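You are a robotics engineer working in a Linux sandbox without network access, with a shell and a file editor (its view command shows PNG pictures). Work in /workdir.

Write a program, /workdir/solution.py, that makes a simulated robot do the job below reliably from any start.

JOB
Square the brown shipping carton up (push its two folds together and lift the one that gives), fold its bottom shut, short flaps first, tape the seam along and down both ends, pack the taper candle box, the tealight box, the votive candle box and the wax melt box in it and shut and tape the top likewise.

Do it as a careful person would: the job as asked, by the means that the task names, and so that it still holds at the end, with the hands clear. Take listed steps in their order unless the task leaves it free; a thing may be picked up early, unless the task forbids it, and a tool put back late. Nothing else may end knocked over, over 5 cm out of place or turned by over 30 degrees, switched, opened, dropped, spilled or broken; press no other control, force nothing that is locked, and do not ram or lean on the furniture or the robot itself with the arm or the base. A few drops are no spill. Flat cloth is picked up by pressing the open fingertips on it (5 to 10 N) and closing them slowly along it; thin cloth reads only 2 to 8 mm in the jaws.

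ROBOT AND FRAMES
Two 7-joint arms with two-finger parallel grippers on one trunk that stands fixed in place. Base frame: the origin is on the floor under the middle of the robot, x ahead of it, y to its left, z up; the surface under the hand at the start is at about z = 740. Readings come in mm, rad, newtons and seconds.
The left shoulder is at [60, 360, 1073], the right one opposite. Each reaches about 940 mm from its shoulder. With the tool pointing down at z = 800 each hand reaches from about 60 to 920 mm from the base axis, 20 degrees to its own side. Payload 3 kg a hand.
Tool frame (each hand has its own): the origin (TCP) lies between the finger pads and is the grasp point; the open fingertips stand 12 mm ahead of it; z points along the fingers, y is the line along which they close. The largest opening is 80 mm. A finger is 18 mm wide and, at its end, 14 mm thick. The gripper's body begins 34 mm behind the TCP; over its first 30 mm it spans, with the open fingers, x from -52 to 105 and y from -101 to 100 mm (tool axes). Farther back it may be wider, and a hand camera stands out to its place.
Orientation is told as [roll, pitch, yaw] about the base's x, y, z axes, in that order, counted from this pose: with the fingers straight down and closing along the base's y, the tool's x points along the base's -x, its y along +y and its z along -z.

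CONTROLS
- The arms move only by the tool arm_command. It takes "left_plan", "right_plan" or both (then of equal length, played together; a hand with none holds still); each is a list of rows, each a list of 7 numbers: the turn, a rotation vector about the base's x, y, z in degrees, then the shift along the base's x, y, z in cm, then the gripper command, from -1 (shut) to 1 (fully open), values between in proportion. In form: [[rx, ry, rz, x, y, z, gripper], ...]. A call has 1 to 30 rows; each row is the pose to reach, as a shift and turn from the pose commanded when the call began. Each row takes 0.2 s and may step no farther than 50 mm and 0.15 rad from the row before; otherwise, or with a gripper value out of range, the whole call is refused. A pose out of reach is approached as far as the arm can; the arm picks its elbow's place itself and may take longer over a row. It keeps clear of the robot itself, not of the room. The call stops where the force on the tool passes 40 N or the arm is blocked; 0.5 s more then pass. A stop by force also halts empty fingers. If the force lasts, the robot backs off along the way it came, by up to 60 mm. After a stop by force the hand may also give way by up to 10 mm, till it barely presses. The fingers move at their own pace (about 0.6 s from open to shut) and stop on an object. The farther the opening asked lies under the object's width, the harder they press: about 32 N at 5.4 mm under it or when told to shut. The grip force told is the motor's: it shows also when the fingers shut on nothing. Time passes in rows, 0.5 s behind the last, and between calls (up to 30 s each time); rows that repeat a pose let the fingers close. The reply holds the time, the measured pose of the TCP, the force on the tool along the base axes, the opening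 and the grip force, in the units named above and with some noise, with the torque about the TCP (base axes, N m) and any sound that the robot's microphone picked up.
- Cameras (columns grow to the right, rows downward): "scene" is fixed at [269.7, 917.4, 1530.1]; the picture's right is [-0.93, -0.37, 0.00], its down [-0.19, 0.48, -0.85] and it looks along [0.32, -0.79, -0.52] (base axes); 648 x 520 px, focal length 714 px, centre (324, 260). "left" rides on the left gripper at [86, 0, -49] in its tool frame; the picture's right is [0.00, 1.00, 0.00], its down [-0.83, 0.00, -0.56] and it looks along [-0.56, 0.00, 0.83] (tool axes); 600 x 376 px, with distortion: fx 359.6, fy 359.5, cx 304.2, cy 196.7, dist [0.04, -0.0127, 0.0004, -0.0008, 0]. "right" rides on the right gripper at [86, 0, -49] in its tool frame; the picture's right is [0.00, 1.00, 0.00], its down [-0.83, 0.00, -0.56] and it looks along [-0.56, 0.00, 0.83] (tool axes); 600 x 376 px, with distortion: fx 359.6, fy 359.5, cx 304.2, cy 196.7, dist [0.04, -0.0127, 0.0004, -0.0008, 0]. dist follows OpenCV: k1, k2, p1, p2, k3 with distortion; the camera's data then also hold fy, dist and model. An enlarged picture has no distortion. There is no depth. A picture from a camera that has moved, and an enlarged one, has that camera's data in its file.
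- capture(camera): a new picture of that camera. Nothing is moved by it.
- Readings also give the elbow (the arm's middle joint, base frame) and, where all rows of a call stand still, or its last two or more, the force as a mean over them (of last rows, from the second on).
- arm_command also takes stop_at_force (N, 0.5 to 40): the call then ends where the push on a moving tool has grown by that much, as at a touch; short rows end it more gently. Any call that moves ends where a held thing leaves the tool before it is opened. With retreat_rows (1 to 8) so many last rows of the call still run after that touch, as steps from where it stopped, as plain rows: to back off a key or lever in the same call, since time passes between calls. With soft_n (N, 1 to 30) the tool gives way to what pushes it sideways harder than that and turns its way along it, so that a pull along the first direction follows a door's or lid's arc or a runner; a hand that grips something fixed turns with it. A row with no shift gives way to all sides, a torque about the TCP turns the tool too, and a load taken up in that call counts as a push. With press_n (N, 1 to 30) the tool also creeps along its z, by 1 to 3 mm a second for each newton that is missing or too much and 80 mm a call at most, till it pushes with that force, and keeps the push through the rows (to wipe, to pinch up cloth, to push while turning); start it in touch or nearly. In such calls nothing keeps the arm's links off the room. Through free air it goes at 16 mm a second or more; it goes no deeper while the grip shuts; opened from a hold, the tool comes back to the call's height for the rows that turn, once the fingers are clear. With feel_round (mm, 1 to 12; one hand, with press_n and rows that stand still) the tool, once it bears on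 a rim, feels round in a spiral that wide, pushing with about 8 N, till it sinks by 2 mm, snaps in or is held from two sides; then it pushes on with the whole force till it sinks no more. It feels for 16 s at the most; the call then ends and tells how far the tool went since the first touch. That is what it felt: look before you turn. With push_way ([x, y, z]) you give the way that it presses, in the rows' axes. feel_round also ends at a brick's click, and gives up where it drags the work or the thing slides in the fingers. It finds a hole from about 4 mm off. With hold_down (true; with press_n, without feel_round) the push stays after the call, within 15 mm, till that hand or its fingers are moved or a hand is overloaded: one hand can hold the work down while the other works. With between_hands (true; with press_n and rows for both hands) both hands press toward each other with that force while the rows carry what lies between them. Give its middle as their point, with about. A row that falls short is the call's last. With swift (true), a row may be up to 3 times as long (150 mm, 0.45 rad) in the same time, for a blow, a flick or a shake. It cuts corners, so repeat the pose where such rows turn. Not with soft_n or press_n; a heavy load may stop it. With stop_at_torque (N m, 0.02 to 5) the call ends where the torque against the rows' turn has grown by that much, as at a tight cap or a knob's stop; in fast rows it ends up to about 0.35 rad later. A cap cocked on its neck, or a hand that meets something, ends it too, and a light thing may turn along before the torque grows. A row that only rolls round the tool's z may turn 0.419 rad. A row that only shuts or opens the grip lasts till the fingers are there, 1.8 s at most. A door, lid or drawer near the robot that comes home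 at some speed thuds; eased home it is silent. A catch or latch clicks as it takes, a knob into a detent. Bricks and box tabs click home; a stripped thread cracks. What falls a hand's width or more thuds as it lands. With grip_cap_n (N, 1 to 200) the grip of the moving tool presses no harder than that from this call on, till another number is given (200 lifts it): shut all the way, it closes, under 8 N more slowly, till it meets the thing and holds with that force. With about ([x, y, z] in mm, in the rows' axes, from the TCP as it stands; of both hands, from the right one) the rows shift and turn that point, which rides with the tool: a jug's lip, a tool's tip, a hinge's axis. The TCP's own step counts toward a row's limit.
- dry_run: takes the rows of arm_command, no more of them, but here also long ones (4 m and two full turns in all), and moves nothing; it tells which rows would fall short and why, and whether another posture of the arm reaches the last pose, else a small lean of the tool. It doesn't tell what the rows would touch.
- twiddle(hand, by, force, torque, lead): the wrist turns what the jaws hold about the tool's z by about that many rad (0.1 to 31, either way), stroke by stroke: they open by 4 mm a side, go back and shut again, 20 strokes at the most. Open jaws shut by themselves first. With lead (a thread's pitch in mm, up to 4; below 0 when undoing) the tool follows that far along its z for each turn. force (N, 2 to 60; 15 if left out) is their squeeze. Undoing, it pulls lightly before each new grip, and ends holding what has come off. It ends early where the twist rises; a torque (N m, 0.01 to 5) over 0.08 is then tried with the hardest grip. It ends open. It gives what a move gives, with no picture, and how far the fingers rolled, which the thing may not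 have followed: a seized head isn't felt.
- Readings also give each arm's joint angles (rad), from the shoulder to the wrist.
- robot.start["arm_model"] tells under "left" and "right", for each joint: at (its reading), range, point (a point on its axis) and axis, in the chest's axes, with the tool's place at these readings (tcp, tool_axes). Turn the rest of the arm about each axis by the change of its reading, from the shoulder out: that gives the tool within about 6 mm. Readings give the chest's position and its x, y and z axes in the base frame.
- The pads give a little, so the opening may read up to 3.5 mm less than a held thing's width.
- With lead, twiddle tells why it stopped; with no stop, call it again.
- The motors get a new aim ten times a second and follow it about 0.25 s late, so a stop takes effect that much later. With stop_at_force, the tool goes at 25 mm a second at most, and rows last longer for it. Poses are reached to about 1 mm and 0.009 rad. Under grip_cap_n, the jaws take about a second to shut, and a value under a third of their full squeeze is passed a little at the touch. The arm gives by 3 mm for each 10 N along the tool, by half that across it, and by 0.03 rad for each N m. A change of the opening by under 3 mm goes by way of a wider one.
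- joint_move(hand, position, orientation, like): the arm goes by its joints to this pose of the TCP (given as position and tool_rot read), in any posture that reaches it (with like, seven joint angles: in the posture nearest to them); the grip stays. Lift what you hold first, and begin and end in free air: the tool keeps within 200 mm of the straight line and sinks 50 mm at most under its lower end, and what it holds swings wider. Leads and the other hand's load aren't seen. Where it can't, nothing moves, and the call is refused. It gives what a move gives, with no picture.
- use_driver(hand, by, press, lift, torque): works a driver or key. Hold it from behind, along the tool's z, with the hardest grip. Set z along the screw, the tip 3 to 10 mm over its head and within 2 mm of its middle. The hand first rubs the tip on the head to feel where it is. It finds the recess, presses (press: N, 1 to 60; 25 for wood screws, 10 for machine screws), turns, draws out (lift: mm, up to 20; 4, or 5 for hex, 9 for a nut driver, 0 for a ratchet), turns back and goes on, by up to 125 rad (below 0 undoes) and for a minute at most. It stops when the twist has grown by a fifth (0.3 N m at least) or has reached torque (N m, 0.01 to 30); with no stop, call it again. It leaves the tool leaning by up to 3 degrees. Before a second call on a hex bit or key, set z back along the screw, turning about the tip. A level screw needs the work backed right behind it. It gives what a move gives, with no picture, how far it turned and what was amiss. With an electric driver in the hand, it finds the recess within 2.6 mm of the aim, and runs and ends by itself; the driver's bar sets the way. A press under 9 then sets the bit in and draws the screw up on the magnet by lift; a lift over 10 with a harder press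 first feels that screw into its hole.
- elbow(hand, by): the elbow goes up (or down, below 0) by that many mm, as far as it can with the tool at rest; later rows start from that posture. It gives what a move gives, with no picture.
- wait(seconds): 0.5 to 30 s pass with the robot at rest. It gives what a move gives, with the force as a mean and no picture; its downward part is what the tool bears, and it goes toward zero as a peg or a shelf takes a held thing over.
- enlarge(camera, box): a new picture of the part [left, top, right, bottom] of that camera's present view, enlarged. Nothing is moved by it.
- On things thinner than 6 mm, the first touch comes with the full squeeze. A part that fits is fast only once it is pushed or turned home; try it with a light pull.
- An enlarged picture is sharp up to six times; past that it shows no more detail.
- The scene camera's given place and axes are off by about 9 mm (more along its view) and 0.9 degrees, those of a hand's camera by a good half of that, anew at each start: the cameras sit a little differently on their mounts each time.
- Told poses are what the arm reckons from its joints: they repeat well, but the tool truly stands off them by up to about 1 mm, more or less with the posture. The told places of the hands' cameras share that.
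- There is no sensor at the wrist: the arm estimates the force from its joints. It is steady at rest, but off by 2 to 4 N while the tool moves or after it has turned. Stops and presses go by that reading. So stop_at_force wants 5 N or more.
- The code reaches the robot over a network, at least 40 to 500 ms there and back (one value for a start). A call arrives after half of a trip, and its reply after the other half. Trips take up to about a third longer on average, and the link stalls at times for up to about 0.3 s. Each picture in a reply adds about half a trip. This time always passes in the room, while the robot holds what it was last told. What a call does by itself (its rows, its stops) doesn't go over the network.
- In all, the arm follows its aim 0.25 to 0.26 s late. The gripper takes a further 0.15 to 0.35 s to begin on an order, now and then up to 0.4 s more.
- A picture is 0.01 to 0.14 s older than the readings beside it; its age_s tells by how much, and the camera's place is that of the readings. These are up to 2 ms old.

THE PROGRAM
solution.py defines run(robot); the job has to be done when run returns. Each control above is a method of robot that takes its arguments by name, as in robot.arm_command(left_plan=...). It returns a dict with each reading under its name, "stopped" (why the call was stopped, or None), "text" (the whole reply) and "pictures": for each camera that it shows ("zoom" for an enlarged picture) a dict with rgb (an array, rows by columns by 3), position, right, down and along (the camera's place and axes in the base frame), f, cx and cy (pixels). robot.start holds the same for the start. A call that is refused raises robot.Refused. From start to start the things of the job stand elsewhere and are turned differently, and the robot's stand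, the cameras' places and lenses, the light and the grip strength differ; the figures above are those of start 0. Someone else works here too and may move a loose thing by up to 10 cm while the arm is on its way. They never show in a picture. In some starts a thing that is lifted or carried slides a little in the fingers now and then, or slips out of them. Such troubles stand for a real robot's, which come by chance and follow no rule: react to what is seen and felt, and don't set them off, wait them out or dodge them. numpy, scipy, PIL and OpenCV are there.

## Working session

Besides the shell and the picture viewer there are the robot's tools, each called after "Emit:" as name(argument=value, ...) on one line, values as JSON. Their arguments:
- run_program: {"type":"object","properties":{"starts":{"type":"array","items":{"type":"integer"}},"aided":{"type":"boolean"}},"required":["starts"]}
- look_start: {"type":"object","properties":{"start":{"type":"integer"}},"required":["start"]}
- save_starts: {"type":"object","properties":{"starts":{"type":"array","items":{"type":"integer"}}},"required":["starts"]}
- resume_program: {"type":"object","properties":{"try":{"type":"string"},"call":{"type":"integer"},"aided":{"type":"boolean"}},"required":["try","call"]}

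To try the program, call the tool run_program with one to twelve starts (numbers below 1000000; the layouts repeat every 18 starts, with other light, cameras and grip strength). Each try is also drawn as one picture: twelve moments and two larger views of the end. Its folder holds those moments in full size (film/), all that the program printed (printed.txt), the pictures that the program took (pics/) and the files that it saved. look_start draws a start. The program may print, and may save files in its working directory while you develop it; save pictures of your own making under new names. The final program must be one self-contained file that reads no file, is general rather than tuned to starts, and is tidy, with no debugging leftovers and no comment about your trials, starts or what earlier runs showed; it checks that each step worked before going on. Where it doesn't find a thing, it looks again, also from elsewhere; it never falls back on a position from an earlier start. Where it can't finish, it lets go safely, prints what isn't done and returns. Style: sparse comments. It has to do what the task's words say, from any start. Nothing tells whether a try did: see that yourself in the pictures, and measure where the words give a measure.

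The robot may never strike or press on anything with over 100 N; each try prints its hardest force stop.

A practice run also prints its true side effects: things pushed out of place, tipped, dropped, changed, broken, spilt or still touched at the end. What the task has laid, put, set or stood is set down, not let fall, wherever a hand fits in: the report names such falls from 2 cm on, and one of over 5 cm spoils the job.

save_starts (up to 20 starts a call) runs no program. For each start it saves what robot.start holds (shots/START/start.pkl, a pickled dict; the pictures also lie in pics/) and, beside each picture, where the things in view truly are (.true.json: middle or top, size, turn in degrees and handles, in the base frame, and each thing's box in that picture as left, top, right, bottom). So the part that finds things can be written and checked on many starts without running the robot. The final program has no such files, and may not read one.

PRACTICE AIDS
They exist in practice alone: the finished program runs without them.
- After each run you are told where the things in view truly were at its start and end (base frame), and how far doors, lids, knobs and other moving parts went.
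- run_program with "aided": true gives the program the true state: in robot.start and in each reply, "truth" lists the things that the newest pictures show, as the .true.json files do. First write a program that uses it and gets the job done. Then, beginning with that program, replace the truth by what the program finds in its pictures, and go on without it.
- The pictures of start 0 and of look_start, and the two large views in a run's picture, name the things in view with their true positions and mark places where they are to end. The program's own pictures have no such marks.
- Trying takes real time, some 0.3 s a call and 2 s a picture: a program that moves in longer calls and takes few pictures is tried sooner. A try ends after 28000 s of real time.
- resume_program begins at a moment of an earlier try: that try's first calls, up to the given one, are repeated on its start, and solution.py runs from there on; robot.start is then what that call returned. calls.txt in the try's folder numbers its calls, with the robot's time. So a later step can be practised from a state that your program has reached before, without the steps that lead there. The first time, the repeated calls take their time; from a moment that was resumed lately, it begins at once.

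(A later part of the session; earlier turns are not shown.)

```bash
cd /workdir && cat src/a_base.py src/b_arms.py
```

```text
"""Squares a flat carton, folds and tapes its bottom, packs four boxes, folds and tapes its top."""
import contextlib
import functools
import heapq
import itertools

import cv2
import numpy as np
from scipy.ndimage import map_coordinates
from scipy.spatial.transform import Rotation

L, R = 'left', 'right'
X, Y, Z = np.eye(3)
DOWN = np.diag([-1., 1., -1.])
SHOULDER = {L: np.array([60., 360., 1073.]), R: np.array([60., -360., 1073.])}
SIDE = {L: 1, R: -1}
TABLE = 740.

# Carton, mm: spans between the middles of the boards, wall heights, flap length, board thickness.
LONG, SHORT, LONG_HIGH, SHORT_HIGH, FLAP, BOARD = 243.5, 173.5, 101., 93., 86., 3.5
# Height of the upper long flaps' hinges with the carton on its shut bottom, and on its open top flaps.
UPRIGHT, UPENDED = 102.7, 187.
BOXES = {'taper candle box': (170, 48, 26), 'tealight box': (122, 42, 35),
         'votive candle box': (96, 50, 42), 'wax melt box': (84, 52, 28)}

# Tape gun lying on its side, from the middle of its roll: x toward the nose, y toward the blade, z up.
GUN = 'tape gun'
GUN_GRIP = np.array([-74.5, -26.5, 0.])
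GUN_ROLLER = np.array([104.5, -59.5, 0.])
GUN_BUTT = np.array([-169., -26.5, 0.])
GUN_MIDDLE = 29.
RIGHT_SIDE_UP, WRONG_SIDE_UP = (1, 1, 1), (1, -1, 1)
GUN_SAG = 27.5
COLOURS = {**dict(zip(BOXES, ('red', 'blue', 'green', 'yellow'))), GUN: 'red'}


class Failed(Exception):
    """A step could not be done."""


class OutOfReach(Failed):
    """A box can't be got at as things stand."""


def vec(*values):
    return np.array(values, float)


def unit(v):
    return np.asarray(v, float) / np.linalg.norm(v)


def sin(degrees):
    return np.sin(np.radians(degrees))


def cos(degrees):
    return np.cos(np.radians(degrees))


def wrap(degrees, period=360.):
    return (degrees + period / 2) % period - period / 2


def ramp(x, low, high):
    return float(np.clip((x - low) / (high - low), 0, 1))


def rot(axis, degrees):
    return cv2.Rodrigues(unit(axis) * np.radians(degrees))[0]


def heading(degrees):
    return vec(cos(degrees), sin(degrees), 0)


def azimuth(v):
    return np.degrees(np.arctan2(v[1], v[0]))


def at_height(p, z):
    return vec(p[0], p[1], z)


def frame(z, x):
    z = unit(z)
    x = unit(x - z * (x @ z))
    return np.column_stack([x, np.cross(z, x), z])


GUN_TOOL = frame(vec(sin(GUN_SAG), 0, -cos(GUN_SAG)), X)


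def leaning(toward, degrees, camera):
    """Fingers down, the wrist leaning toward one side, the camera on another."""
    return frame(-Z * cos(degrees) - toward * sin(degrees), camera)


def tip_at(point, Q, x=0., y=0.):
    """The pose that puts the spot (x, y) of the fingertips' plane on a point."""
    return point - Q @ vec(x, y, 12), Q


def turn_between(Qa, Qb):
    return Rotation.from_matrix(Qb @ Qa.T).as_rotvec()


def blend(a, b, t):
    return a[0] + (b[0] - a[0]) * t, Rotation.from_rotvec(turn_between(a[1], b[1]) * t).as_matrix() @ a[1]


def shifted(pose, by):
    return pose[0] + by, pose[1]


def steps(points, sizes):
    """Points along a polyline of parameters, no farther apart than sizes; without the first."""
    points = np.array(points, float)
    out = []
        count = max(1, int(np.ceil(np.max(np.abs(b - a) / sizes))))
        out += list(np.linspace(a, b, count + 1)[1:])
    return out


def rectangle(centre, yaw, x_range, y_range):
    e, n = heading(yaw)[:2], heading(yaw + 90)[:2]
    return np.array([centre[:2] + e * x_range[i] + n * y_range[j] for i, j in ((0, 0), (1, 0), (1, 1), (0, 1))])


def footprint(place, size):
    return rectangle(place, place[2], *[(-side / 2, side / 2) for side in size[:2]])


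def gap(a, b):
    """Clearance of two rectangles along their sides' normals; negative where they overlap."""
    axes = np.array([unit(r[i] - r[0]) for r in (a, b) for i in (1, 3)]).T
    pa, pb = a @ axes, b @ axes
    return np.maximum(pa.min(0) - pb.max(0), pb.min(0) - pa.max(0)).max()


def least_gap(shape, others):
    return min([gap(shape, other) for other in others], default=1e3)


def wrist(h, pose):
    p, Q = pose
    return p - 207 * Q[:, 2] + 88 * Q @ unit(at_height(Q.T @ (SHOULDER[h] - p), 0))


def stretch(h, pose):
    """How far the wrist would be beyond the arm's easy reach."""
    return np.linalg.norm(wrist(h, pose) - SHOULDER[h]) - 706


def forearm(h, pose):
    """The middles of balls of 55 mm radius that cover the forearm's lower half with the elbow up."""
    back = SHOULDER[h] - wrist(h, pose)
    span, left = np.linalg.norm(back), unit(np.cross(back, Z))
    rise = np.degrees(np.arccos(min(1, (span ** 2 + 393 ** 2 - 327 ** 2) / (2 * span * 393))))
    return np.array([wrist(h, pose) + rot(left, rise) @ back * up / span + left * SIDE[h] * aside
                     for up in (0, 50, 100, 150) for aside in (0, 40, 80)])


def shortest_way(free, good, pace=10.):
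    """Shifts over the table that lead through free ones to the nearest good one; empty if there is no way."""
    queue, seen = [(0., [(0., 0., 0.)])], set()
    while queue:
        length, way = heapq.heappop(queue)
        if way[-1] not in seen and free(vec(*way[-1])):
            if good(vec(*way[-1])):
                return list(np.array(way))
            for step in itertools.product((-pace, 0, pace), (-pace, 0, pace), [0]):
                heapq.heappush(queue, (length + np.linalg.norm(step), way + [tuple(vec(*step) + way[-1])]))
        seen.add(way[-1])
    return []


def clearance(points, centre, yaw, size):
    """Distances of points from a block that stands on the table."""
    local = np.abs((points - at_height(centre, TABLE + size[2] / 2)) @ rot(Z, yaw)) - np.array(size) / 2
    return np.linalg.norm(np.maximum(local, 0), axis=-1) + np.minimum(local.max(-1), 0)


class Arms:
    """Absolute poses on top of the robot's relative rows."""

    POSTURE = {L: [0.3, 0, 0.1, 2.2, 0, 0.93, 0.4], R: [-0.3, 0, -0.1, 2.2, 0, 0.93, -0.4]}
    PARK = {L: vec(480, 450, 1100), R: vec(530, -290, 1100)}

    def __init__(self, robot):
        self.robot = robot
        self.last = robot.start
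        self.aim = {h: self.pose(h) for h in (L, R)}
        self.opening = {h: 0. if self.squeeze(h) > 5 else self.width(h) for h in (L, R)}
        self.wall = -np.inf

    def pose(self, h):
        turn = Rotation.from_euler('xyz', self.last[h + '_tool_rot']).as_matrix()
        return np.array(self.last[h + '_position'], float), turn @ DOWN

    def force(self, h):
        return np.array(self.last[h + '_force'], float)

    def width(self, h):
        return self.last[h + '_grip_width']

    def squeeze(self, h):
        return self.last[h + '_gripper_force']

    def note(self, reply):
        if 'left_position' in reply:
            self.last = reply
        return reply

    def wait(self, seconds=0.5):
        self.note(self.robot.wait(seconds=seconds))

    def play(self, rows, **options):
        """Runs equally long lists of poses; False if the arms were stopped or fell short."""
        for first in range(0, len(next(iter(rows.values()))), 30):
            part = {h: poses[first:first + 30] for h, poses in rows.items()}
            plans = {h + '_plan': [np.r_[np.degrees(turn_between(self.aim[h][1], Q)), (p - self.aim[h][0]) / 10,
                                         np.clip(self.opening[h] / 40 - 1, -1, 1)].tolist() for p, Q in poses]
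                     for h, poses in part.items()}
            reply = self.note(self.robot.arm_command(**plans, **options))
            arrived = not reply['stopped']
            for h, poses in part.items():
                self.aim[h] = poses[-1]
                p, Q = self.pose(h)
                slack = 3 + 0.35 * np.linalg.norm(self.force(h))
                if (reply['stopped'] or np.linalg.norm(p - poses[-1][0]) > slack
                        or np.linalg.norm(turn_between(Q, poses[-1][1])) > 0.01 * slack):
                    self.aim[h] = p, Q
                    arrived = arrived and 'out of reach' not in reply['text']
            if not arrived:
                return False
            if any(self.aim[h] is not poses[-1] for h, poses in part.items()):
                return self.move({h: poses[first + len(part[h]) - 1:] for h, poses in rows.items()}, **options) \
                    if len(next(iter(rows.values()))) > 1 else True
        return True

    def move(self, paths, step=40., spin=7., **options):
        """Goes through a pose or a list of poses for each hand, at most step mm and spin degrees a row."""
        paths = {h: path if isinstance(path, list) else [path] for h, path in paths.items()}
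        rows = {h: [] for h in paths}
        here = dict(self.aim)
        for i in range(max(map(len, paths.values()))):
            goal = {h: path[min(i, len(path) - 1)] for h, path in paths.items()}
            count = int(np.ceil(max(max(np.linalg.norm(goal[h][0] - here[h][0]) / step, 1e-6,
                                        np.degrees(np.linalg.norm(turn_between(here[h][1], goal[h][1]))) / spin)
                                    for h in paths)))
            for h in paths:
                rows[h] += [blend(here[h], goal[h], (j + 1) / count) for j in range(count)]
            here = goal
        return self.play(rows, **options)

    def go(self, paths, step=40., spin=7., **options):
        if not self.move(paths, step, spin, **options):
            raise Failed(self.last['stopped'] or 'an arm could not reach')

    def shift(self, shifts, step=40.):
        self.go({h: shifted(self.aim[h], by) for h, by in shifts.items()}, step)

    def jaws(self, openings):
        self.opening.update(openings)
        self.play({h: [self.aim[h]] * 2 for h in openings})

    @staticmethod
    def yaw(h, pose, last_joint=-45.):
        """The turn of a tool about the vertical, in the count that suits this angle of the last joint."""
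        x, y, z, w = Rotation.from_matrix(pose[1] @ DOWN).as_quat()
        middle = azimuth(pose[0] - SHOULDER[h]) + last_joint * SIDE[h]
        return middle + wrap(2 * np.degrees(np.arctan2(z, w)) - middle)

    def wrist_room(self, h, pose):
        """Roughly how many degrees the last joint has left."""
        return 164 - abs(self.yaw(h, pose) - azimuth(pose[0] - SHOULDER[h]) + 45 * SIDE[h])

    def drawn_in(self, h, pose):
        """The pose shifted until it is within reach and the wrist is well off the wall."""
        p, Q = shifted(pose, 1.1 * max(0, stretch(h, pose)) * unit(at_height(SHOULDER[h] - pose[0], 0)))
        return p + Y * max(0, self.wall + 125 - min(p[1], p[1] - 250 * Q[1, 2])), Q

    def travel(self, goals, height, step=45., spin=8.):
        """Up to a height, across, turning the way that the wrist can, and down to the goals."""
        paths = {}
        for h, goal in goals.items():
            a, b = [(at_height(p, max(p[2], height)), Q) for p, Q in (self.aim[h], goal)]
            paths[h] = a, b, self.yaw(h, b) - self.yaw(h, a, np.degrees(self.last[h + '_joint angles'][6]))
        count = int(max(max(np.linalg.norm(b[0] - a[0]) / step, abs(turn) / spin) for a, b, turn in paths.values()) * 1.1) + 1
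        for h, (a, b, turn) in paths.items():
            unturned = b[0], rot(Z, -turn) @ b[1]
            across = [(t, blend(a, unturned, t)) for t in np.linspace(0, 1, count + 1)]
            paths[h] = [(p, rot(Z, turn * t) @ Q) for t, (p, Q) in across] + [goals[h]]
        if L in paths:
            paths[L][:-1] = self.detour(paths[L][:-1], paths[R][:-1] if R in paths else [self.aim[R]])
        for h, path in paths.items():
            path[:-1] = [self.drawn_in(h, pose) for pose in path[:-1]]
        if any(self.aim[h][0][2] < height - 1 for h in paths):
            self.rise({h: path[0] for h, path in paths.items()}, step, spin)
        folded = R in paths and min(np.linalg.norm((p - SHOULDER[R])[:2]) for p, _ in paths[R]) < 495
        size = 4 if folded else 20
        for first in range(1, count + 2, size):
            self.raise_elbows(*paths)
            if not self.move({h: path[first:first + size] for h, path in paths.items()}, step, spin):
                if self.last['stopped']:
                    raise Failed(self.last['stopped'])
                for h, path in paths.items():
                    self.by_joints(h, path[-2])
                return self.go(goals, step, spin)

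    def rise(self, goals, step, spin):
        """Lifts the hands. An arm that has wound itself up goes on by its joints, if it is above all things."""
        if not self.move(goals, step, spin):
            if self.last['stopped'] or min(self.aim[h][0][2] for h in goals) < TABLE + 220:
                raise Failed(self.last['stopped'] or 'an arm could not be lifted')
            for h, goal in goals.items():
                self.by_joints(h, goal)

    @staticmethod
    def detour(left, right):
        """Bends the left hand's way outward where it would come near the right hand."""
        points, others = np.array([p for p, _ in left]), np.array([p for p, _ in right])
        for bulge in range(0, 330, 30):
            bent = points + np.outer(sin(np.linspace(0, 180, len(left))), Y * bulge)
            apart = np.linalg.norm((bent - others)[:, :2], axis=1)
            if apart.min() >= min(320, apart[0], apart[-1]) and apart[len(left) // 3:-len(left) // 3].min(initial=320) >= 320:
                break
        return [(p, Q) for p, (_, Q) in zip(bent, left)]

    def raise_elbows(self, *hands, play=110):
        """Keeps the elbows from swinging out into the room."""
        for h in hands:
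            p, Q = self.aim[h]
            sideways = unit(np.cross(Z, p - 250 * Q[:, 2] - SHOULDER[h]))
            elbow = self.last[h + '_elbow'] - SHOULDER[h]
            if abs(elbow @ sideways) > (20 if h == R and elbow[1] < -45 else play):
                self.note(self.robot.elbow(hand=h, by=200))

    def by_joints(self, h, pose):
        """Goes to a pose in an easy posture."""
        self.note(self.robot.joint_move(hand=h, position=pose[0].tolist(), like=self.POSTURE[h],
                                        orientation=Rotation.from_matrix(pose[1] @ DOWN).as_euler('xyz').tolist()))
        self.aim[h] = self.pose(h)

    def park(self, *hands):
        self.travel({h: (self.PARK[h], DOWN) for h in hands}, 1080)
        self.relax(*hands)

    def relax(self, *hands):
        for h in hands:
            angles = self.last[h + '_joint angles']
            if abs(angles[4]) > 0.35 or abs(angles[2]) > 1:
                self.by_joints(h, self.aim[h])

    def withdraw(self):
        """Lifts low hands straight up, one at a time."""
        for h in sorted((L, R), key=lambda h: -self.pose(h)[0][2]):
            p, Q = self.aim[h]
            if p[2] < 1020:
                self.move({h: (at_height(p, 1020), Q)}, 20)

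    def grip(self, h, least, most, what):
        self.jaws({h: 0})
        if not least < self.width(h) < most:
            raise Failed(f'{what} was not gripped')

    def at_rest(self):
        self.wait()
        return {h: self.force(h) for h in (L, R)}

    def press(self, ways, newtons, limit, what=None, rest=None):
        """Creeps along each hand's way until the hands push with that force, and tells how far that was."""
        rest = rest or self.at_rest()
        gone = 0.
        while True:
            push = np.mean([(rest[h] - self.force(h)) @ way for h, way in ways.items()])
            if push >= newtons - 0.5 or (gone >= limit and not what):
                return gone
            if gone >= limit:
                raise Failed(f'{what} could not be felt')
            step = np.clip((newtons - push) / 3.3, 0.8, 3)
            self.go({h: [shifted(self.aim[h], way * step)] * 3 for h, way in ways.items()})
            gone += step
```

```bash
cd /workdir && cat src/c_fit.py
```

```text
class View:
    """A hand camera's picture without distortion, with maps of its edges in twelve directions."""

    WAYS = 12

    def __init__(self, picture, mount, opening=80., shrink=1):
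        self.mount = mount
        self.place = np.array(picture['position'], float)
        self.axes = np.column_stack([picture[key] for key in ('right', 'down', 'along')])
        self.focal, self.centre = vec(picture['f'], picture.get('fy', picture['f'])), vec(picture['cx'], picture['cy'])
        lens = np.diag([*self.focal, 1.])
        lens[:2, 2] = self.centre
        self.rgb = cv2.undistort(np.maximum(picture['rgb'], 1).astype(np.uint8), lens, vec(*picture.get('dist', [0] * 5)))
        if shrink > 1:
            self.rgb = cv2.resize(self.rgb, None, fx=1 / shrink, fy=1 / shrink, interpolation=cv2.INTER_AREA)
            self.focal, self.centre = self.focal / shrink, (self.centre + 0.5) / shrink - 0.5
        rows, columns = np.indices(self.rgb.shape[:2])
        aside = np.abs(columns - self.centre[0]) / self.focal[0]
        fingers = (rows > self.centre[1] + 0.27 * self.focal[1]) & (aside > opening / 216 - 0.07) & (aside < opening / 160 + 0.35)
        self.clear = cv2.erode(self.rgb.any(2).astype(np.uint8), np.ones((9, 9)), borderValue=0).astype(bool) & ~fingers

        r, g, b = cv2.split(np.log(cv2.GaussianBlur(self.rgb.astype(np.float32), (0, 0), 1) + 8))
        self.tint = np.dstack([r - g, g - b])

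        r, g, b = cv2.split(np.log(cv2.GaussianBlur(self.rgb.astype(np.float32), (0, 0), 0.7) + 25))
        layers = cv2.merge([(r + g + b) / 3, r - g, (g - b) * 0.7])
        layers -= 0.8 * cv2.GaussianBlur(layers, (0, 0), 3)
        slopes = [cv2.Scharr(layers, -1, *order) for order in ((1, 0), (0, 1))]
        grid = np.dstack(np.mgrid[-6:7, -6:7][::-1])
        strength = []
        for way in np.arange(self.WAYS) * 180 / self.WAYS:
            along, across = heading(way)[:2], heading(way + 90)[:2]
            line = np.exp(-(grid @ along) ** 2 / 18 - (grid @ across) ** 2 / 0.4)
            slope = cv2.filter2D(cv2.addWeighted(slopes[0], across[0], slopes[1], across[1], 0), -1, line / line.sum())
            strength.append(np.linalg.norm(slope, axis=2))
        strength = np.array(strength)
        strength = np.maximum(strength - 0.8 * np.roll(strength, self.WAYS // 2, 0), 0) / max(3 * np.median(strength[::3]), 0.1)
        self.strength = strength
        near = np.array([cv2.GaussianBlur(cv2.dilate(self.belief(s), np.ones((11, 11))), (0, 0), 3) for s in strength])
        self.near = near - 0.6 * near.mean(0) - 0.15

    @staticmethod
    def belief(strength):
        return strength ** 2 / (1 + strength ** 2)

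    def eye(self):
        return self.place + self.axes @ self.mount[:3]

    def true_axes(self):
        return self.axes @ cv2.Rodrigues(np.radians(self.mount[3:]))[0]

    def project(self, points):
        d = (points - self.eye()) @ self.true_axes()
        return self.centre + self.focal * d[..., :2] / np.maximum(d[..., 2:], 1e-3)

    def on_level(self, pixels, z):
        rays = np.c_[(pixels - self.centre) / self.focal, np.ones(len(pixels))] @ self.true_axes().T
        return self.eye() + rays * (z - self.eye()[2]) / np.minimum(rays[:, 2:], -1e-3)

    def shows(self, pixels):
        return self.read(self.clear, pixels)[0]

    def coloured(self, colour):
        a, b = cv2.split(self.tint)
        return {'red': (a > 0.28) & (b < 0.45 * a), 'blue': (a < -0.12) & (b < -0.14),
                'green': (a < -0.15) & (b > 0.05), 'yellow': (b > 0.8) & (a < 0.24 * b) & (a > 0)}[colour]

    def blobs(self, colour, z):
        """Where patches of a colour would lie if they were at that height."""
        mask = cv2.morphologyEx(self.coloured(colour).astype(np.uint8), cv2.MORPH_CLOSE, np.ones((5, 5)))
        _, _, stats, middles = cv2.connectedComponentsWithStats(mask)
        return self.on_level(middles[1:][stats[1:, cv2.CC_STAT_AREA] > 120], z)

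    def read(self, maps, pixels, *layer):
        column, row = [np.clip(pixels[..., i] + 0.5, 0, self.clear.shape[1 - i] - 1).astype(int) for i in (0, 1)]
        return maps[(*layer, row, column)], self.clear[row, column]

    def directions(self, points, tangents):
        along = self.project(points + tangents) - self.project(points)
        angle = np.arctan2(along[:, 1], along[:, 0])
        return np.rint(angle / np.pi * self.WAYS).astype(int) % self.WAYS, np.c_[-np.sin(angle), np.cos(angle)]

    def match(self, points, tangents, blur, contrast=1.):
        """For each point of a model's edge: its normal, the likeliest edge pixel on it and that pixel's weight."""
        pixels = self.project(points)
        way, normal = self.directions(points, tangents)
        offsets = np.arange(-np.ceil(2.5 * blur) - 1, np.ceil(2.5 * blur) + 2)
        line = pixels[:, None] + offsets[:, None] * normal[:, None]
        profile = map_coordinates(self.strength, [way[:, None] + 0 * offsets, line[..., 1], line[..., 0]], order=1)
        before, here, after = profile[:, :-2], profile[:, 1:-1], profile[:, 2:]
        offset = offsets[1:-1] + (after - before) / np.maximum(2 * (2 * here - before - after), 1e-6)
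        weight = ((here > before) & (here >= after)) * self.belief(here / contrast) * np.exp(-(offset / blur) ** 2 / 2)
        best = np.arange(len(points)), (weight * here ** 0.2).argmax(1)
        return normal, pixels + normal * np.clip(offset[best], -99, 99)[:, None], weight[best]


def block(size, pace=12.):
    """A block's half size and its edges as rows of point, tangent and the two faces' normals."""
    half, axes, rows = np.array(size) / 2, np.eye(3), []
    for i, j, k in ((0, 1, 2), (1, 2, 0), (2, 0, 1)):
        count = int(size[i] / pace)
        for a, b, t in itertools.product((-1, 1), (-1, 1), (np.arange(count) - (count - 1) / 2) * pace):
            rows.append([axes[i] * t + (axes[j] * a + axes[k] * b) * half, axes[i], axes[j] * a, axes[k] * b])
    return half, np.array(rows)


def ring(radius, pace=7.):
    """The upper rim of a cylinder, in the form of a block."""
    angles = np.linspace(0, 360, int(2 * np.pi * radius / pace), endpoint=False)
    return np.zeros(3), np.array([[heading(a) * radius, heading(a + 90), Z, Z] for a in angles])


class Model:
    """Rigid parts, and a function that places them for a state [x, y, yaw, ...]."""

    def __init__(self, parts, placing, give):
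        self.halves = np.array([half for half, _ in parts])
        self.rows = np.concatenate([rows for _, rows in parts])
        self.owner = np.concatenate([[i] * len(rows) for i, (_, rows) in enumerate(parts)]).astype(int)
        self.placing = placing
        self.give = vec(*give)

    def points(self, state, which):
        origins, turns = self.placing(state)
        return origins[self.owner[which]] + np.einsum('nij,nj->ni', turns[self.owner[which]], self.rows[which, 0])

    def visible(self, state, view):
        """Indices, places and tangents of the edge points that face the camera and aren't hidden or joined."""
        origins, turns = self.placing(state)
        points, tangents, a, b = np.einsum('nij,nkj->kni', turns[self.owner], self.rows)
        points = points + origins[self.owner]
        sight = view.eye() - points
        which = np.flatnonzero(np.maximum((sight * a).sum(1), (sight * b).sum(1)) > 0)

        def local(p):
            return (p - origins[:, None]) @ turns

        halves = self.halves[:, None]
        for out, back in ((a, b), (b, a)):
            which = which[~(np.abs(local((points + 1.2 * out - 0.7 * back)[which])) < halves).all(2).any(0)]
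        start = local((points + 0.2 * (a + b))[which])
        way = local(view.eye()[None]) - start + 1e-9
        enter, leave = (-np.sign(way) * halves - start) / way, (np.sign(way) * halves - start) / way
        which = which[~(np.maximum(enter.max(2), 0) < leave.min(2)).any(0)]
        return which, points[which], tangents[which]

    def matches(self, state, view, blur, contrast=1.):
        which, points, tangents = self.visible(state, view)
        shown = view.shows(view.project(points))
        return which[shown], *view.match(points[shown], tangents[shown], blur, contrast)

    def support(self, state, views, blur=1.5, contrast=1., part=None):
        """How well each visible edge point is borne out by the pictures, from 0 to 1."""
        matches = [self.matches(state, view, blur, contrast) for view in views]
        return np.concatenate([weight if part is None else weight[self.owner[which] == part] for which, _, _, weight in matches])

    def merit(self, *arguments):
        return (self.support(*arguments) - 0.3).sum()

    def search(self, states, views, reach, pace, count):
        """The best few of some states, each slid over the table."""
        line = np.arange(-(reach // pace), reach // pace + 1) * pace
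        shifts = np.array(list(itertools.product(line, line, [0.])))
        found = []
        for state in states:
            score = np.zeros(len(shifts))
            for view in views:
                _, points, tangents = self.visible(state, view)
                stride = 1 + len(points) // 90
                points, tangents = points[::stride], tangents[::stride]
                value, inside = view.read(view.near, view.project(points + shifts[:, None]), view.directions(points, tangents)[0])
                score += (value * inside).sum(1) * stride
            found.append((score.max(), np.r_[state[:2] + shifts[score.argmax(), :2], state[2:]]))
        best = []
        for _, state in sorted(found, key=lambda f: -f[0]):
            if all(np.abs(state - other).max() > 11 for other in best):
                best.append(state)
        return best[:count]

    def refine(self, state, views, blurs=(6, 4, 3, 2, 1.5, 1.2)):
        state = state.copy()
        adjust([(self, state, views)], blurs)
        return state


MOUNT_GIVE = vec(4, 4, 10, 0.4, 0.4, 0.4)


def adjust(sightings, blurs, mounts=()):
    """Fits the states of (model, state, views), and the cameras' mount errors if given, in place."""
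    unknowns = [*mounts, *(state for _, state, _ in sightings)]
    gives = np.concatenate([MOUNT_GIVE] * len(mounts) + [model.give for model, _, _ in sightings])
    first = np.cumsum([0] + [len(u) for u in unknowns])
    for blur in blurs:
        normal, pull = np.eye(len(gives)), np.zeros(len(gives))
        pull[:6 * len(mounts)] = -np.ravel(mounts) / gives[:6 * len(mounts)]
        for model, state, views in sightings:
            for view in views:
                which, across, found, weight = model.matches(state, view, blur)

                def misses():
                    return ((found - view.project(model.points(state, which))) * across).sum(1)

                miss, slopes = misses(), np.zeros((len(gives), len(which)))
                for values, start in zip(unknowns, first):
                    if len(which) and (values is state or values is view.mount):
                        for i in np.flatnonzero(gives[start:start + len(values)]):
                            values[i] += 0.01
                            slopes[start + i] = (miss - misses()) * 100 * gives[start + i]
                            values[i] -= 0.01
                normal += slopes * weight / (2 * blur) ** 2 @ slopes.T
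                pull += slopes * weight / (2 * blur) ** 2 @ miss
        change = np.linalg.solve(normal, pull) * gives
        for values, start in zip(unknowns, first):
            values += change[start:start + len(values)]


def carton_model(rim=None, skew_give=10):
    """Lying, or standing with its upper hinges at rim. State: x, y, yaw, skew and the four upper flaps' bends."""
    lengths, heights = vec(LONG, SHORT, LONG, SHORT) - BOARD, vec(LONG_HIGH, SHORT_HIGH, LONG_HIGH, SHORT_HIGH)
    parts = [block((length, BOARD, height)) for length, height in zip(lengths, heights)]
    parts += [block((length - 5, BOARD, FLAP)) for length in lengths] * 2

    def placing(state):
        along = np.array([X, heading(state[3]), -X, -heading(state[3])])
        inward = along[:, [1, 0, 2]] * (-1, 1, 0)
        middles = np.roll(along * lengths[:, None], 1, 0) / 2 - inward * BOARD / 2
        bends = np.r_[np.zeros(4), state[4:], np.full(4, 90 if rim == UPRIGHT else 180)][:, None]
        along, up = np.tile(along, (3, 1)), Z * cos(bends) + np.tile(inward, (3, 1)) * sin(bends)
        origins = np.tile(middles, (3, 1)) + Z * np.r_[0 * heights, heights, -heights][:, None] / 2
        origins[4:] += up[4:] * FLAP / 2
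        turn = rot(Z, state[2])
        if rim:
            origins += Z * (rim - LONG_HIGH / 2)
        else:
            origins, turn = origins - middles[0] + Y * BOARD / 2, turn @ rot(X, 90)
        return at_height(state, TABLE) + origins @ turn.T, turn @ np.stack([along, np.cross(up, along), up], 2)

    return Model(parts, placing, (30, 30, 10, skew_give) + (10 if rim else 0,) * 4)


def rigid_model(parts, origins):
    """State: x, y, yaw of a thing on the table."""
    def placing(state):
        turn = rot(Z, state[2])
        return at_height(state, TABLE) + np.array(origins) @ turn.T, np.array([turn] * len(parts))
    return Model(parts, placing, (30, 30, 20))


@functools.cache
def box_model(size):
    return rigid_model([block(size, 7)], [(0, 0, size[2] / 2)])


@functools.cache
def gun_model(mirror):
    return rigid_model([ring(54), ring(38), ring(12.5), block((128, 20, 29), 7)],
                       np.array([(0, 0, 53), (0, 0, 53), (103.5, -59.5, 55), (-123.5, -26.5, 29)]) * mirror)


def held_turn(state):
    return rot(Z, state[2]) @ rot(Y, state[4]) @ rot(X, state[5])


def held_placing(state):
    """The rims of the held gun's roll and hub. State: x, y, yaw, z, pitch, roll, off its place in a true grip."""
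    turn = held_turn(state)
    return state[[0, 1, 3]] + np.outer((24, 24, 25, 28.5), turn[:, 2]), np.array([turn] * 4)


FLAT_CARTON, LYING_CARTON = carton_model(skew_give=0), carton_model()
STANDING_CARTON = {rim: carton_model(rim) for rim in (UPRIGHT, UPENDED)}
HELD_GUN = Model([ring(radius, 2) for radius in (54, 38, 36, 14)], held_placing, (9, 9, 0, 9, 9, 3))
```

```bash
cd /workdir && cat src/c_eyes.py src/z_dev.py dev/drop.py mk
```

```text
class Eyes:
    """Finds the things with the hand cameras and keeps where each was last seen."""

    SURVEY = [{L: (vec(760, 230, TABLE), 50, 20, 400), R: (vec(620, -380, TABLE), -60, 25, 420)},
              {L: (vec(620, 180, TABLE), -20, 34, 520), R: (vec(720, -280, TABLE), 5, 30, 500)},
              {L: (vec(600, 50, TABLE), -90, 42, 500), R: (vec(560, -50, TABLE), 90, 42, 500)},
              {L: (vec(520, 130, TABLE), -170, 25, 480), R: (vec(520, -220, TABLE), 170, 25, 480)}]
    FLAP_STAGES = [(0, 0, 0, 0), (0, 61, 0, 61), (0, 75, 42, 75), (42, 85, 42, 85), (90, 90, 90, 90)]

    def __init__(self, robot, arms):
        self.robot, self.arms = robot, arms
        self.mounts = {h: np.zeros(6) for h in (L, R)}
        self.places, self.sizes = {}, {**BOXES, GUN: RIGHT_SIDE_UP}
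        self.carton_model, self.carton, self.rim = FLAT_CARTON, None, None
        self.views, self.seen_at = [], None
        self.handled = set()
        self.edge = None

    def look(self, *hands, shrink=1):
        self.arms.wait()
        return [View(self.arms.note(self.robot.capture(camera=h))['pictures'][h], self.mounts[h], self.arms.width(h), shrink)
                for h in hands]

    def viewpoint(self, h, target, bearing, slope, distance):
        """An easy pose from which the camera looks at a target, as nearly along the bearing as may be."""
        def pose(turn, nearer):
            Q = rot(Z, bearing + turn) @ rot(Y, 34 - slope + nearer) @ DOWN
            return target - Q @ (distance * vec(-0.56, 0, 0.83) + vec(86, 0, -49)), Q

        def cost(change):
            p, Q = pose(*change)
            wrist = p - 200 * Q[:, 2]
            folded = (330 if h == L else 470) - np.linalg.norm((p - SHOULDER[h])[:2])
            excess = vec(3 * stretch(h, (p, Q)) + 30, 2 * (30 - self.arms.wrist_room(h, (p, Q))), folded,
                         self.arms.wall + 150 - min(p[1], wrist[1]), 290 - min(p[0], wrist[0]))
            return abs(change[0]) + 3 * abs(change[1]) + np.maximum(excess, 0).sum()
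        return pose(*min(itertools.product(range(-180, 180, 10), (0, 10, 20, -10, -20)), key=cost))

    def look_at(self, sights, height=1080):
        self.arms.travel({h: self.viewpoint(h, *sight) for h, sight in sights.items()}, height)
        return self.look(*sights)

    def survey(self):
        """Finds everything from several sides, and with that how the cameras really sit on the hands."""
        views = [view for sights in self.SURVEY for view in self.look_at(sights, 1040)]
        self.work_out(views)

    def work_out(self, views):
        states = FLAT_CARTON.search([vec(530, 60, yaw, 2, 0, 0, 0, 0) for yaw in range(-180, 180, 5)], views[2:], 240, 12, 6)
        self.carton = max((FLAT_CARTON.refine(state, views, (8, 6, 4, 4)) for state in states),
                          key=lambda state: FLAT_CARTON.merit(state, views, 4))
        for name in COLOURS:
            self.locate(name, views, 5)
        sightings = [(FLAT_CARTON, self.carton, views)] + [(self.model(name), state, views) for name, state in self.places.items()]
        adjust(sightings, (12, 10, 8, 8, 6, 6, 5, 4, 4, 3, 3, 2, 2, 1.5, 1.2, 1.2), list(self.mounts.values()))
        if FLAT_CARTON.support(self.carton, views).mean() < 0.3:
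            raise Failed('the flat carton was not found')
        self.places.clear()
        for name in COLOURS:
            self.locate(name, views)

        def line_support(start, tangent):
            points = start + np.outer(np.arange(0, 1100, 14), tangent)
            middle = at_height(self.carton, TABLE) + heading(self.carton[2]) * 85
            points = points[clearance(points, middle, self.carton[2], (410, 273, 7)) > 5]
            return sum(((view.match(points, tangent, 2)[2] - 0.35) * view.shows(view.project(points))).sum() for view in views)
        self.edge = max(range(200, 560, 2), key=lambda x: line_support(vec(x, -520, TABLE), Y))
        self.arms.wall = max(range(-750, -440, 2), key=lambda y: line_support(vec(self.edge, y, TABLE), X))

    # Boxes and gun

    def model(self, name):
        return (gun_model if name == GUN else box_model)(self.sizes[name])

    def locate(self, name, views, blur=1.5):
        """Takes a box's or the gun's place on the table from pictures, if they show it well."""
        spots = []
        for p in np.concatenate([view.blobs(COLOURS[name], TABLE + 35) for view in views]):
            if 200 < p[0] < 1100 and abs(p[1]) < 750 and all(np.linalg.norm(p - q) > 40 for q in spots):
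                spots.append(p)
        if name == GUN:
            kinds = [(mirror, gun_model(mirror), [heading(a) * 25 + Z * 54 for a in range(0, 360, 90)])
                     for mirror in (RIGHT_SIDE_UP, WRONG_SIDE_UP)]
        else:
            length, width, height = BOXES[name]
            kinds = [(size, box_model(size), size * np.array(list(itertools.product((-0.44, 0.44), (-0.3, 0.3), [1]))))
                     for size in ((length, width, height), (length, height, width), (height, width, length))]
        found, masks = [], [view.coloured(COLOURS[name]) for view in views]
        for size, model, painted in kinds if name in self.handled else kinds[:1]:
            for spot in spots:
                turned = [vec(*spot[:2], yaw) for yaw in range(-180, 180 if name == GUN else 0, 9)]
                for state in model.search(turned, views, 49, 7, 2):
                    state = model.refine(state, views, np.maximum((6, 4, 3, 2, 1.5, 1.5), blur))
                    support = model.support(state, views, blur)
                    paint = at_height(state, TABLE) + painted @ rot(Z, state[2]).T
                    right, shown = np.hstack([view.read(mask, view.project(paint)) for view, mask in zip(views, masks)])
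                    if len(support) > 30 and support.mean() > 0.62 and right[shown].sum() > 0.4 * shown.sum():
                        found.append((support.mean(), state, size))
        if found:
            _, self.places[name], self.sizes[name] = max(found, key=lambda f: f[0])
        return bool(found)

    def find(self, name, h, height):
        """A close look at a thing, then wider ones until it is found."""
        sights = [sights[h] for sights in self.SURVEY] + [(vec(650, 480 * SIDE[h], TABLE), 0, 30, 520)]
        if name in self.places:
            place = at_height(self.places[name], TABLE + 30)
            bearing = azimuth(place - SHOULDER[h]) + 30
            sights = [(place, bearing, 34, 340), (place, bearing - 70, 30, 450)] + sights
        for sight in sights:
            if self.locate(name, self.look_at({h: sight}, height)):
                return self.places[name]
        raise Failed(f'the {name} was not found')

    def held_gun(self):
        """How the gun lies in the left hand, from the rims of its roll."""
        view, = self.look(L, shrink=3)
        p, Q = self.arms.pose(L)
        view.place, view.axes = GUN_TOOL @ Q.T @ (view.place - p) + GUN_GRIP, GUN_TOOL @ Q.T @ view.axes
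        guesses = [vec(0, 0, 0, z, -0.77 * z, 0) for z in range(-24, 19, 3)]
        states = [HELD_GUN.refine(state, [view], (5, 4, 3, 3, 2, 2, 1.5, 1.5, 1, 1))
                  for state in HELD_GUN.search(guesses, [view], 24, 2, 4)]
        state = max(states, key=lambda state: HELD_GUN.merit(state, [view]))
        support = HELD_GUN.support(state, [view])
        if len(support) < 40 or support.mean() < 0.6:
            raise Failed('the tape gun is not in the hand')
        return state

    # Carton

    def expect(self, rim, centre, yaw):
        self.rim, self.carton = rim, vec(*centre[:2], yaw, 90, 0, 0, 0, 0)

    def fit_carton(self, views, rim, wide):
        x, y, yaw = self.carton[:3]
        yaws = yaw + np.arange(-180 if wide else -30, 180 if wide else 31, 5)
        if rim:
            shapes = [(90, *bends) for bends in self.FLAP_STAGES] + [(skew, 0, 0, 0, 0) for skew in (62, 71, 80, 100, 109, 118)]
            kinds = [(STANDING_CARTON[rim], shapes)]
            yaws = range(-65, 115, 5) if wide else yaws
        else:
            kinds = [(FLAT_CARTON, [(2, 0, 0, 0, 0)]), (LYING_CARTON, [(skew, 0, 0, 0, 0) for skew in range(10, 91, 8)])]
        found = []
        for model, shapes in kinds:
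            guesses = [vec(x, y, yaw, *shape) for yaw in yaws for shape in shapes]
            for state in model.search(guesses, views, 200 if wide else 50, 10, 4):
                state = model.refine(state, views, (8, 6, 5, 4, 3, 3))
                if model is not LYING_CARTON or state[3] > 6:
                    found.append((model.merit(state, views, 3, 3), model, state))
        _, model, state = max(found, key=lambda f: f[0])
        if rim:
            for flap in (4, 6, 5, 7):
                bent = [np.r_[state[:flap], bend, state[flap + 1:]] for bend in (state[flap], *range(-30, 91, 5))]
                state = max(bent, key=lambda s: (model.support(s, views, 3, 4, flap) - 0.4).sum() - abs(s[flap] - state[flap]) / 10)
        state = model.refine(state, views, (3, 3, 2, 2, 1.5, 1.2))
        support = model.support(state, views)
        if len(support) < 150 or support.mean() < 0.42:
            return False
        self.carton_model, self.carton, self.rim = model, state, rim
        return True

    def see_carton(self, *other_rims):
        """The carton's middle, its long direction, its skew and its upper flaps' bends."""
        for turn, slope, distance in ((0, 38, 480), (-35, 30, 520), (25, 40, 520)):
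            if self.seen_at == self.arms.last['clock']:
                break
            target = at_height(self.carton, TABLE + (self.rim - 40 if self.rim else 85 * sin(self.carton[3])))
            if not self.rim:
                target += heading(self.carton[2]) * 85 * cos(self.carton[3])
            self.views = self.look_at({L: (target, turn - 35, slope, distance), R: (target, turn + 145, slope, distance)})
            self.arms.relax(L, R)
            if any(self.fit_carton(self.views, rim, wide) for rim in (self.rim, *other_rims) for wide in (False, True)):
                self.seen_at = self.arms.last['clock']
                for name, place in list(self.places.items()):
                    if self.model(name).merit(place, self.views, 1.5, 2) < 10:
                        self.locate(name, self.views)
        if self.seen_at != self.arms.last['clock']:
            raise Failed('the carton was not found')
        return at_height(self.carton, TABLE), heading(self.carton[2]), self.carton[3], self.carton[4:].copy()

    def posture(self, wanted, former):
        """How the carton stands now, in case an earlier attempt to turn it broke off."""
        self.see_carton(*{wanted, former} - {self.rim})
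        return self.rim

    def in_carton(self, name):
        centre, s = at_height(self.carton, TABLE + 40), heading(self.carton[2])
        for bearing in (90, 0):
            view, = self.look_at({R: (centre, self.carton[2] + bearing, 5, 330)}, TABLE + 250)
            if any(clearance(p, centre, azimuth(s), (LONG, SHORT, 99)) < 0 for p in view.blobs(COLOURS[name], centre[2])):
                self.places.pop(name, None)
                return True
        return False

    def confirm(self, *hands, name=None):
        """A last look before touching the carton or a named thing, in case it was moved meanwhile."""
        views = self.look(*hands, shrink=2)
        model, state = (self.model(name), self.places[name]) if name else (self.carton_model, self.carton)
        nearby, rival = [model.refine(s, views, (4, 3, 2)) for s in (state, *model.search([state], views, 110, 10, 1))]
        if np.linalg.norm((nearby - state)[:2]) < 6:
            state = nearby
        here, there = [model.support(s, views, 3) for s in (state, rival)]
        elsewhere = np.linalg.norm((rival - state)[:2]) > 12 and there.sum() > here.sum()
        if len(here) > 10 and here.mean() < max(0.4, there.mean() - 0.12 if elsewhere else 0):
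            raise Failed(f'the {name or "carton"} was moved')

    def tape_cover(self, views, points, across):
        """For each point on the seam, whether a picture shows tape there that differs from the card beside it."""
        covered = np.zeros(len(points), bool)
        for view in views:
            lanes = points[:, None] + np.outer((-62, -54, 54, 62, -8, -4, 0, 4, 8), across)
            tint, inside = view.read(view.tint, view.project(lanes))
            middle = np.median(tint[:, 4:], 1)
            unlike = np.min([np.linalg.norm(middle - tint[:, side].mean(1), axis=1) for side in ([0, 1], [2, 3])], 0)
            covered |= inside.all(1) & (unlike > 0.13)
        return covered


import pickle, base64, time, traceback
np.set_printoptions(precision=1, suppress=True, linewidth=200)
_count = [0]; _truth = {}; _pics = {}
def dbg(*a):
    with open('dbg.txt', 'a') as f: print(_count[0], *a, file=f)
def _hook(cls, name):
    old = getattr(cls, name)
    def deco(f): setattr(cls, name, lambda self, *a, **k: f(old, self, *a, **k))
    return deco
@_hook(Arms, 'note')
def _(old, self, reply):
    _count[0] += 1
    extra = [l[:150] for l in reply['text'].split('\n') if not l.startswith(('clock', 'left_', 'right_', 'chest')) and 'joints allow' not in l and 'so far' not in l and 'as much as was asked' not in l and l != 'taken' and l.strip()]
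    extra = [l.replace('hand out of reach, approached as far as the arm can', 'SHORT').replace('(1 is at the shoulder)', '') for l in extra if 'mean over' not in l and not l.endswith('can: row 1')]
    if extra: dbg('!!', *extra)
    _truth.update({t['name'].replace('brown shipping carton', 'C').replace('red tape', 'tape'): t for t in reply.get('truth') or []})
    _pics.update(reply.get('pictures') or {})
    if 'left_position' in reply:
        with open('log.txt', 'a') as f:
            for h in (L, R): print(_count[0], h[0], *[np.round(reply[h + k], d).tolist() for k, d in (('_position', 0), ('_tool_rot', 2), ('_force', 1), ('_joint angles', 2), ('_elbow', 0), ('_grip_width', 1))], file=f)
    return old(self, reply)
@_hook(Eyes, 'look')
def _(old, self, *hands, **k):
    _truth.clear(); _pics.clear()
    v = old(self, *hands, **k)
    who = [f.name for f in traceback.extract_stack() if f.name not in ('_', '<lambda>', 'look_at')][-1]
    pickle.dump(dict(pics=_pics, truth=_truth, poses={h: self.arms.pose(h) for h in (L, R)}, widths={h: self.arms.width(h) for h in (L, R)}, eyes=_state(self), stage=_stage[0], count=_count[0]), open(f'look_{_count[0]:03d}_{who}.pkl', 'wb'))
    return v
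def _state(e): return {k: v for k, v in vars(e).items() if k in ('mounts', 'places', 'sizes', 'carton', 'rim', 'edge', 'handled')} | dict(wall=e.arms.wall)
@_hook(Eyes, 'fit_carton')
def _(old, self, views, rim, wide):
    ok = old(self, views, rim, wide); t = true_carton(_truth, rim)
    dbg('C', *([self.carton.round(), f'{self.carton_model.support(self.carton, views).mean():.2f}', *(['err', (self.carton - t)[:4]] if t is not None else [])] if ok else ['NOT FOUND', rim, wide, t]))
    return ok
@_hook(Eyes, 'find')
def _(old, self, name, *a):
    p = old(self, name, *a); t = _truth.get(name)
    dbg('found', name, p, *([(p - t['centre'] - rot(Z, t['yaw']) @ vec(36.5, 9.6, 0) * (name == GUN))[:2], round(wrap(p[2] - t['yaw'], 180), 1)] if t else []))
    return p
def _tell(cls, name, show):
    @_hook(cls, name)
    def _(old, self, *a, **k):
        r = old(self, *a, **k); dbg(name, *show(self, a, r)); return r
_tell(Eyes, 'survey', lambda s, a, r: [s.edge, s.arms.wall, *s.mounts.values(), *[p.round() for p in s.places.values()]])
_tell(Eyes, 'held_gun', lambda s, a, r: [r])
_tell(Eyes, 'tape_cover', lambda s, a, r: [''.join('.#'[int(x)] for x in r)])
_tell(Arms, 'press', lambda s, a, r: [a[1], round(r, 1)])
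_tell(Arms, 'grip', lambda s, a, r: [s.width(a[0]), s.squeeze(a[0])])
_tell(Job, 'set_down', lambda s, a, r: [s.arms.pose(R)[0] - a[0][0]])
def save_state(j, what):
    dbg('==', what, 't', round(j.arms.last['clock']))
    pickle.dump(dict(eyes=_state(j.eyes), stage=_stage[0], count=_count[0], poses={h: j.arms.pose(h) for h in (L, R)}), open(f'state_{_count[0]}.pkl', 'wb'))
for _n in ('fold_short_flaps', 'fold_long_flap', 'tape', 'slide', 'taped'):
    _hook(Job, _n)(lambda old, self, *a, n=_n: (save_state(self, n), old(self, *a))[1])
_stage = [0]
@_hook(Job, 'plan')
def _(old, self):
    def wrapped(i, what, step):
        def go():
            _stage[0] = i; save_state(self, what)
            try: step()
            except Exception as e:
                dbg('FAILED', repr(e), [f'{f.name}:{f.lineno}' for f in traceback.extract_tb(e.__traceback__) if f.name not in ('_', '<lambda>', 'go')])
                _fails[0] += 1
                if _fails[0] > DEV['fails']: raise Halt
                raise
        return what, go
    first = 0
    if DEV['resume']:
        st = min(pickle.loads(base64.b64decode(DEV['resume'])), key=lambda st: sum(np.linalg.norm(st['poses'][h][0] - self.arms.pose(h)[0]) for h in (L, R))); vars(self.eyes).update(st['eyes']); self.arms.wall = st['eyes']['wall']; first = st['stage']; _count[0] = st['count']
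    return [wrapped(i, *p) for i, p in enumerate(old(self))][first:DEV['until']]
_fails = [0]
class Halt(Exception): pass
_run = run
def run(robot):
    try: _run(robot)
    except Halt: print('halted at call', _count[0])
_drop = {}; _todo = {}
@_hook(Arms, '__init__')
def _(old, self, robot):
    old(self, robot)
    r = np.random.default_rng(int(robot.start['pictures']['scene']['rgb'].sum()))
    def some(*ranges): return int(r.integers(*ranges[r.integers(len(ranges))]))
    _todo.update({4: some((10, 45), (20, 58), (140, 230), (258, 285)), 10: some((10, 45), (20, 58), (140, 230), (258, 285))})
    for st in (6, 7, 8, 9):
        if r.random() < 0.6: _todo[st] = some((4, 9), (4, 9), (9, 17), *[(25, 50)] * (st > 7))
    dbg('drops', _todo)
@_hook(Arms, 'grip')
def _(old, self, h, *a):
    old(self, h, *a); _drop[h] = _todo.pop(_stage[0], None)
@_hook(Arms, 'play')
def _(old, self, rows, **o):
    for h in rows:
        if _drop.get(h) is not None and self.opening[h] == 0 and self.width(h) > 15:
            n = len(rows[h])
            if _drop[h] < n:
                k = _drop.pop(h)
                if k: old(self, {a: r[:k] for a, r in rows.items()}, **o)
                old(self, {h: [self.aim[h]] * 5}, grip_cap_n=1)
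                w = self.width(h); dbg('DROP at', self.aim[h][0], w)
                self.opening[h] = w + 12; old(self, {h: [self.aim[h]] * 4}, grip_cap_n=200)
                self.opening[h] = 0; old(self, {h: [self.aim[h]] * 4})
                self.last['stopped'] = 'dev drop'; return False
            _drop[h] -= n
    return old(self, rows, **o)
#!/usr/bin/env python3
"""./mk final | ./mk [fails=N] [until=N] [resume=runs/x/state_N.pkl] [extra=file]"""
import sys,base64,os,py_compile
os.chdir('/workdir')
import pickle,glob
def load(run,start,call,stage=None):
    f=(glob.glob(f'runs/{run}_start{start}/state_{int(call)}.pkl')+glob.glob(f'runs/{run}_start{start}/look_{int(call):03d}_*.pkl'))[0]
    d=pickle.load(open(f,'rb')); return dict(eyes=d['eyes'],poses=d['poses'],count=int(call),stage=int(stage) if stage else d['stage'])
s=''.join(open(f'src/{n}.py').read() for n in ('a_base','b_arms','c_fit','c_eyes','d_job'))
if sys.argv[1:]!=['final']:
    o=dict(a.split('=') for a in sys.argv[1:]); v=open('dev/vt.py').read()
    s+='\n\n'+v[v.index('def true_carton'):].split('\n#END')[0]+open('src/z_dev.py').read()
    s+='DEV = %r\n'%dict(fails=int(o.get('fails',0)),until=int(o.get('until',99)),resume='resume' in o and base64.b64encode(pickle.dumps([load(*x.split('/')) for x in o['resume'].split(',')])))
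    if 'extra' in o: s+=open(o['extra']).read()
open('solution.py','w').write(s); py_compile.compile('solution.py',doraise=True)
```

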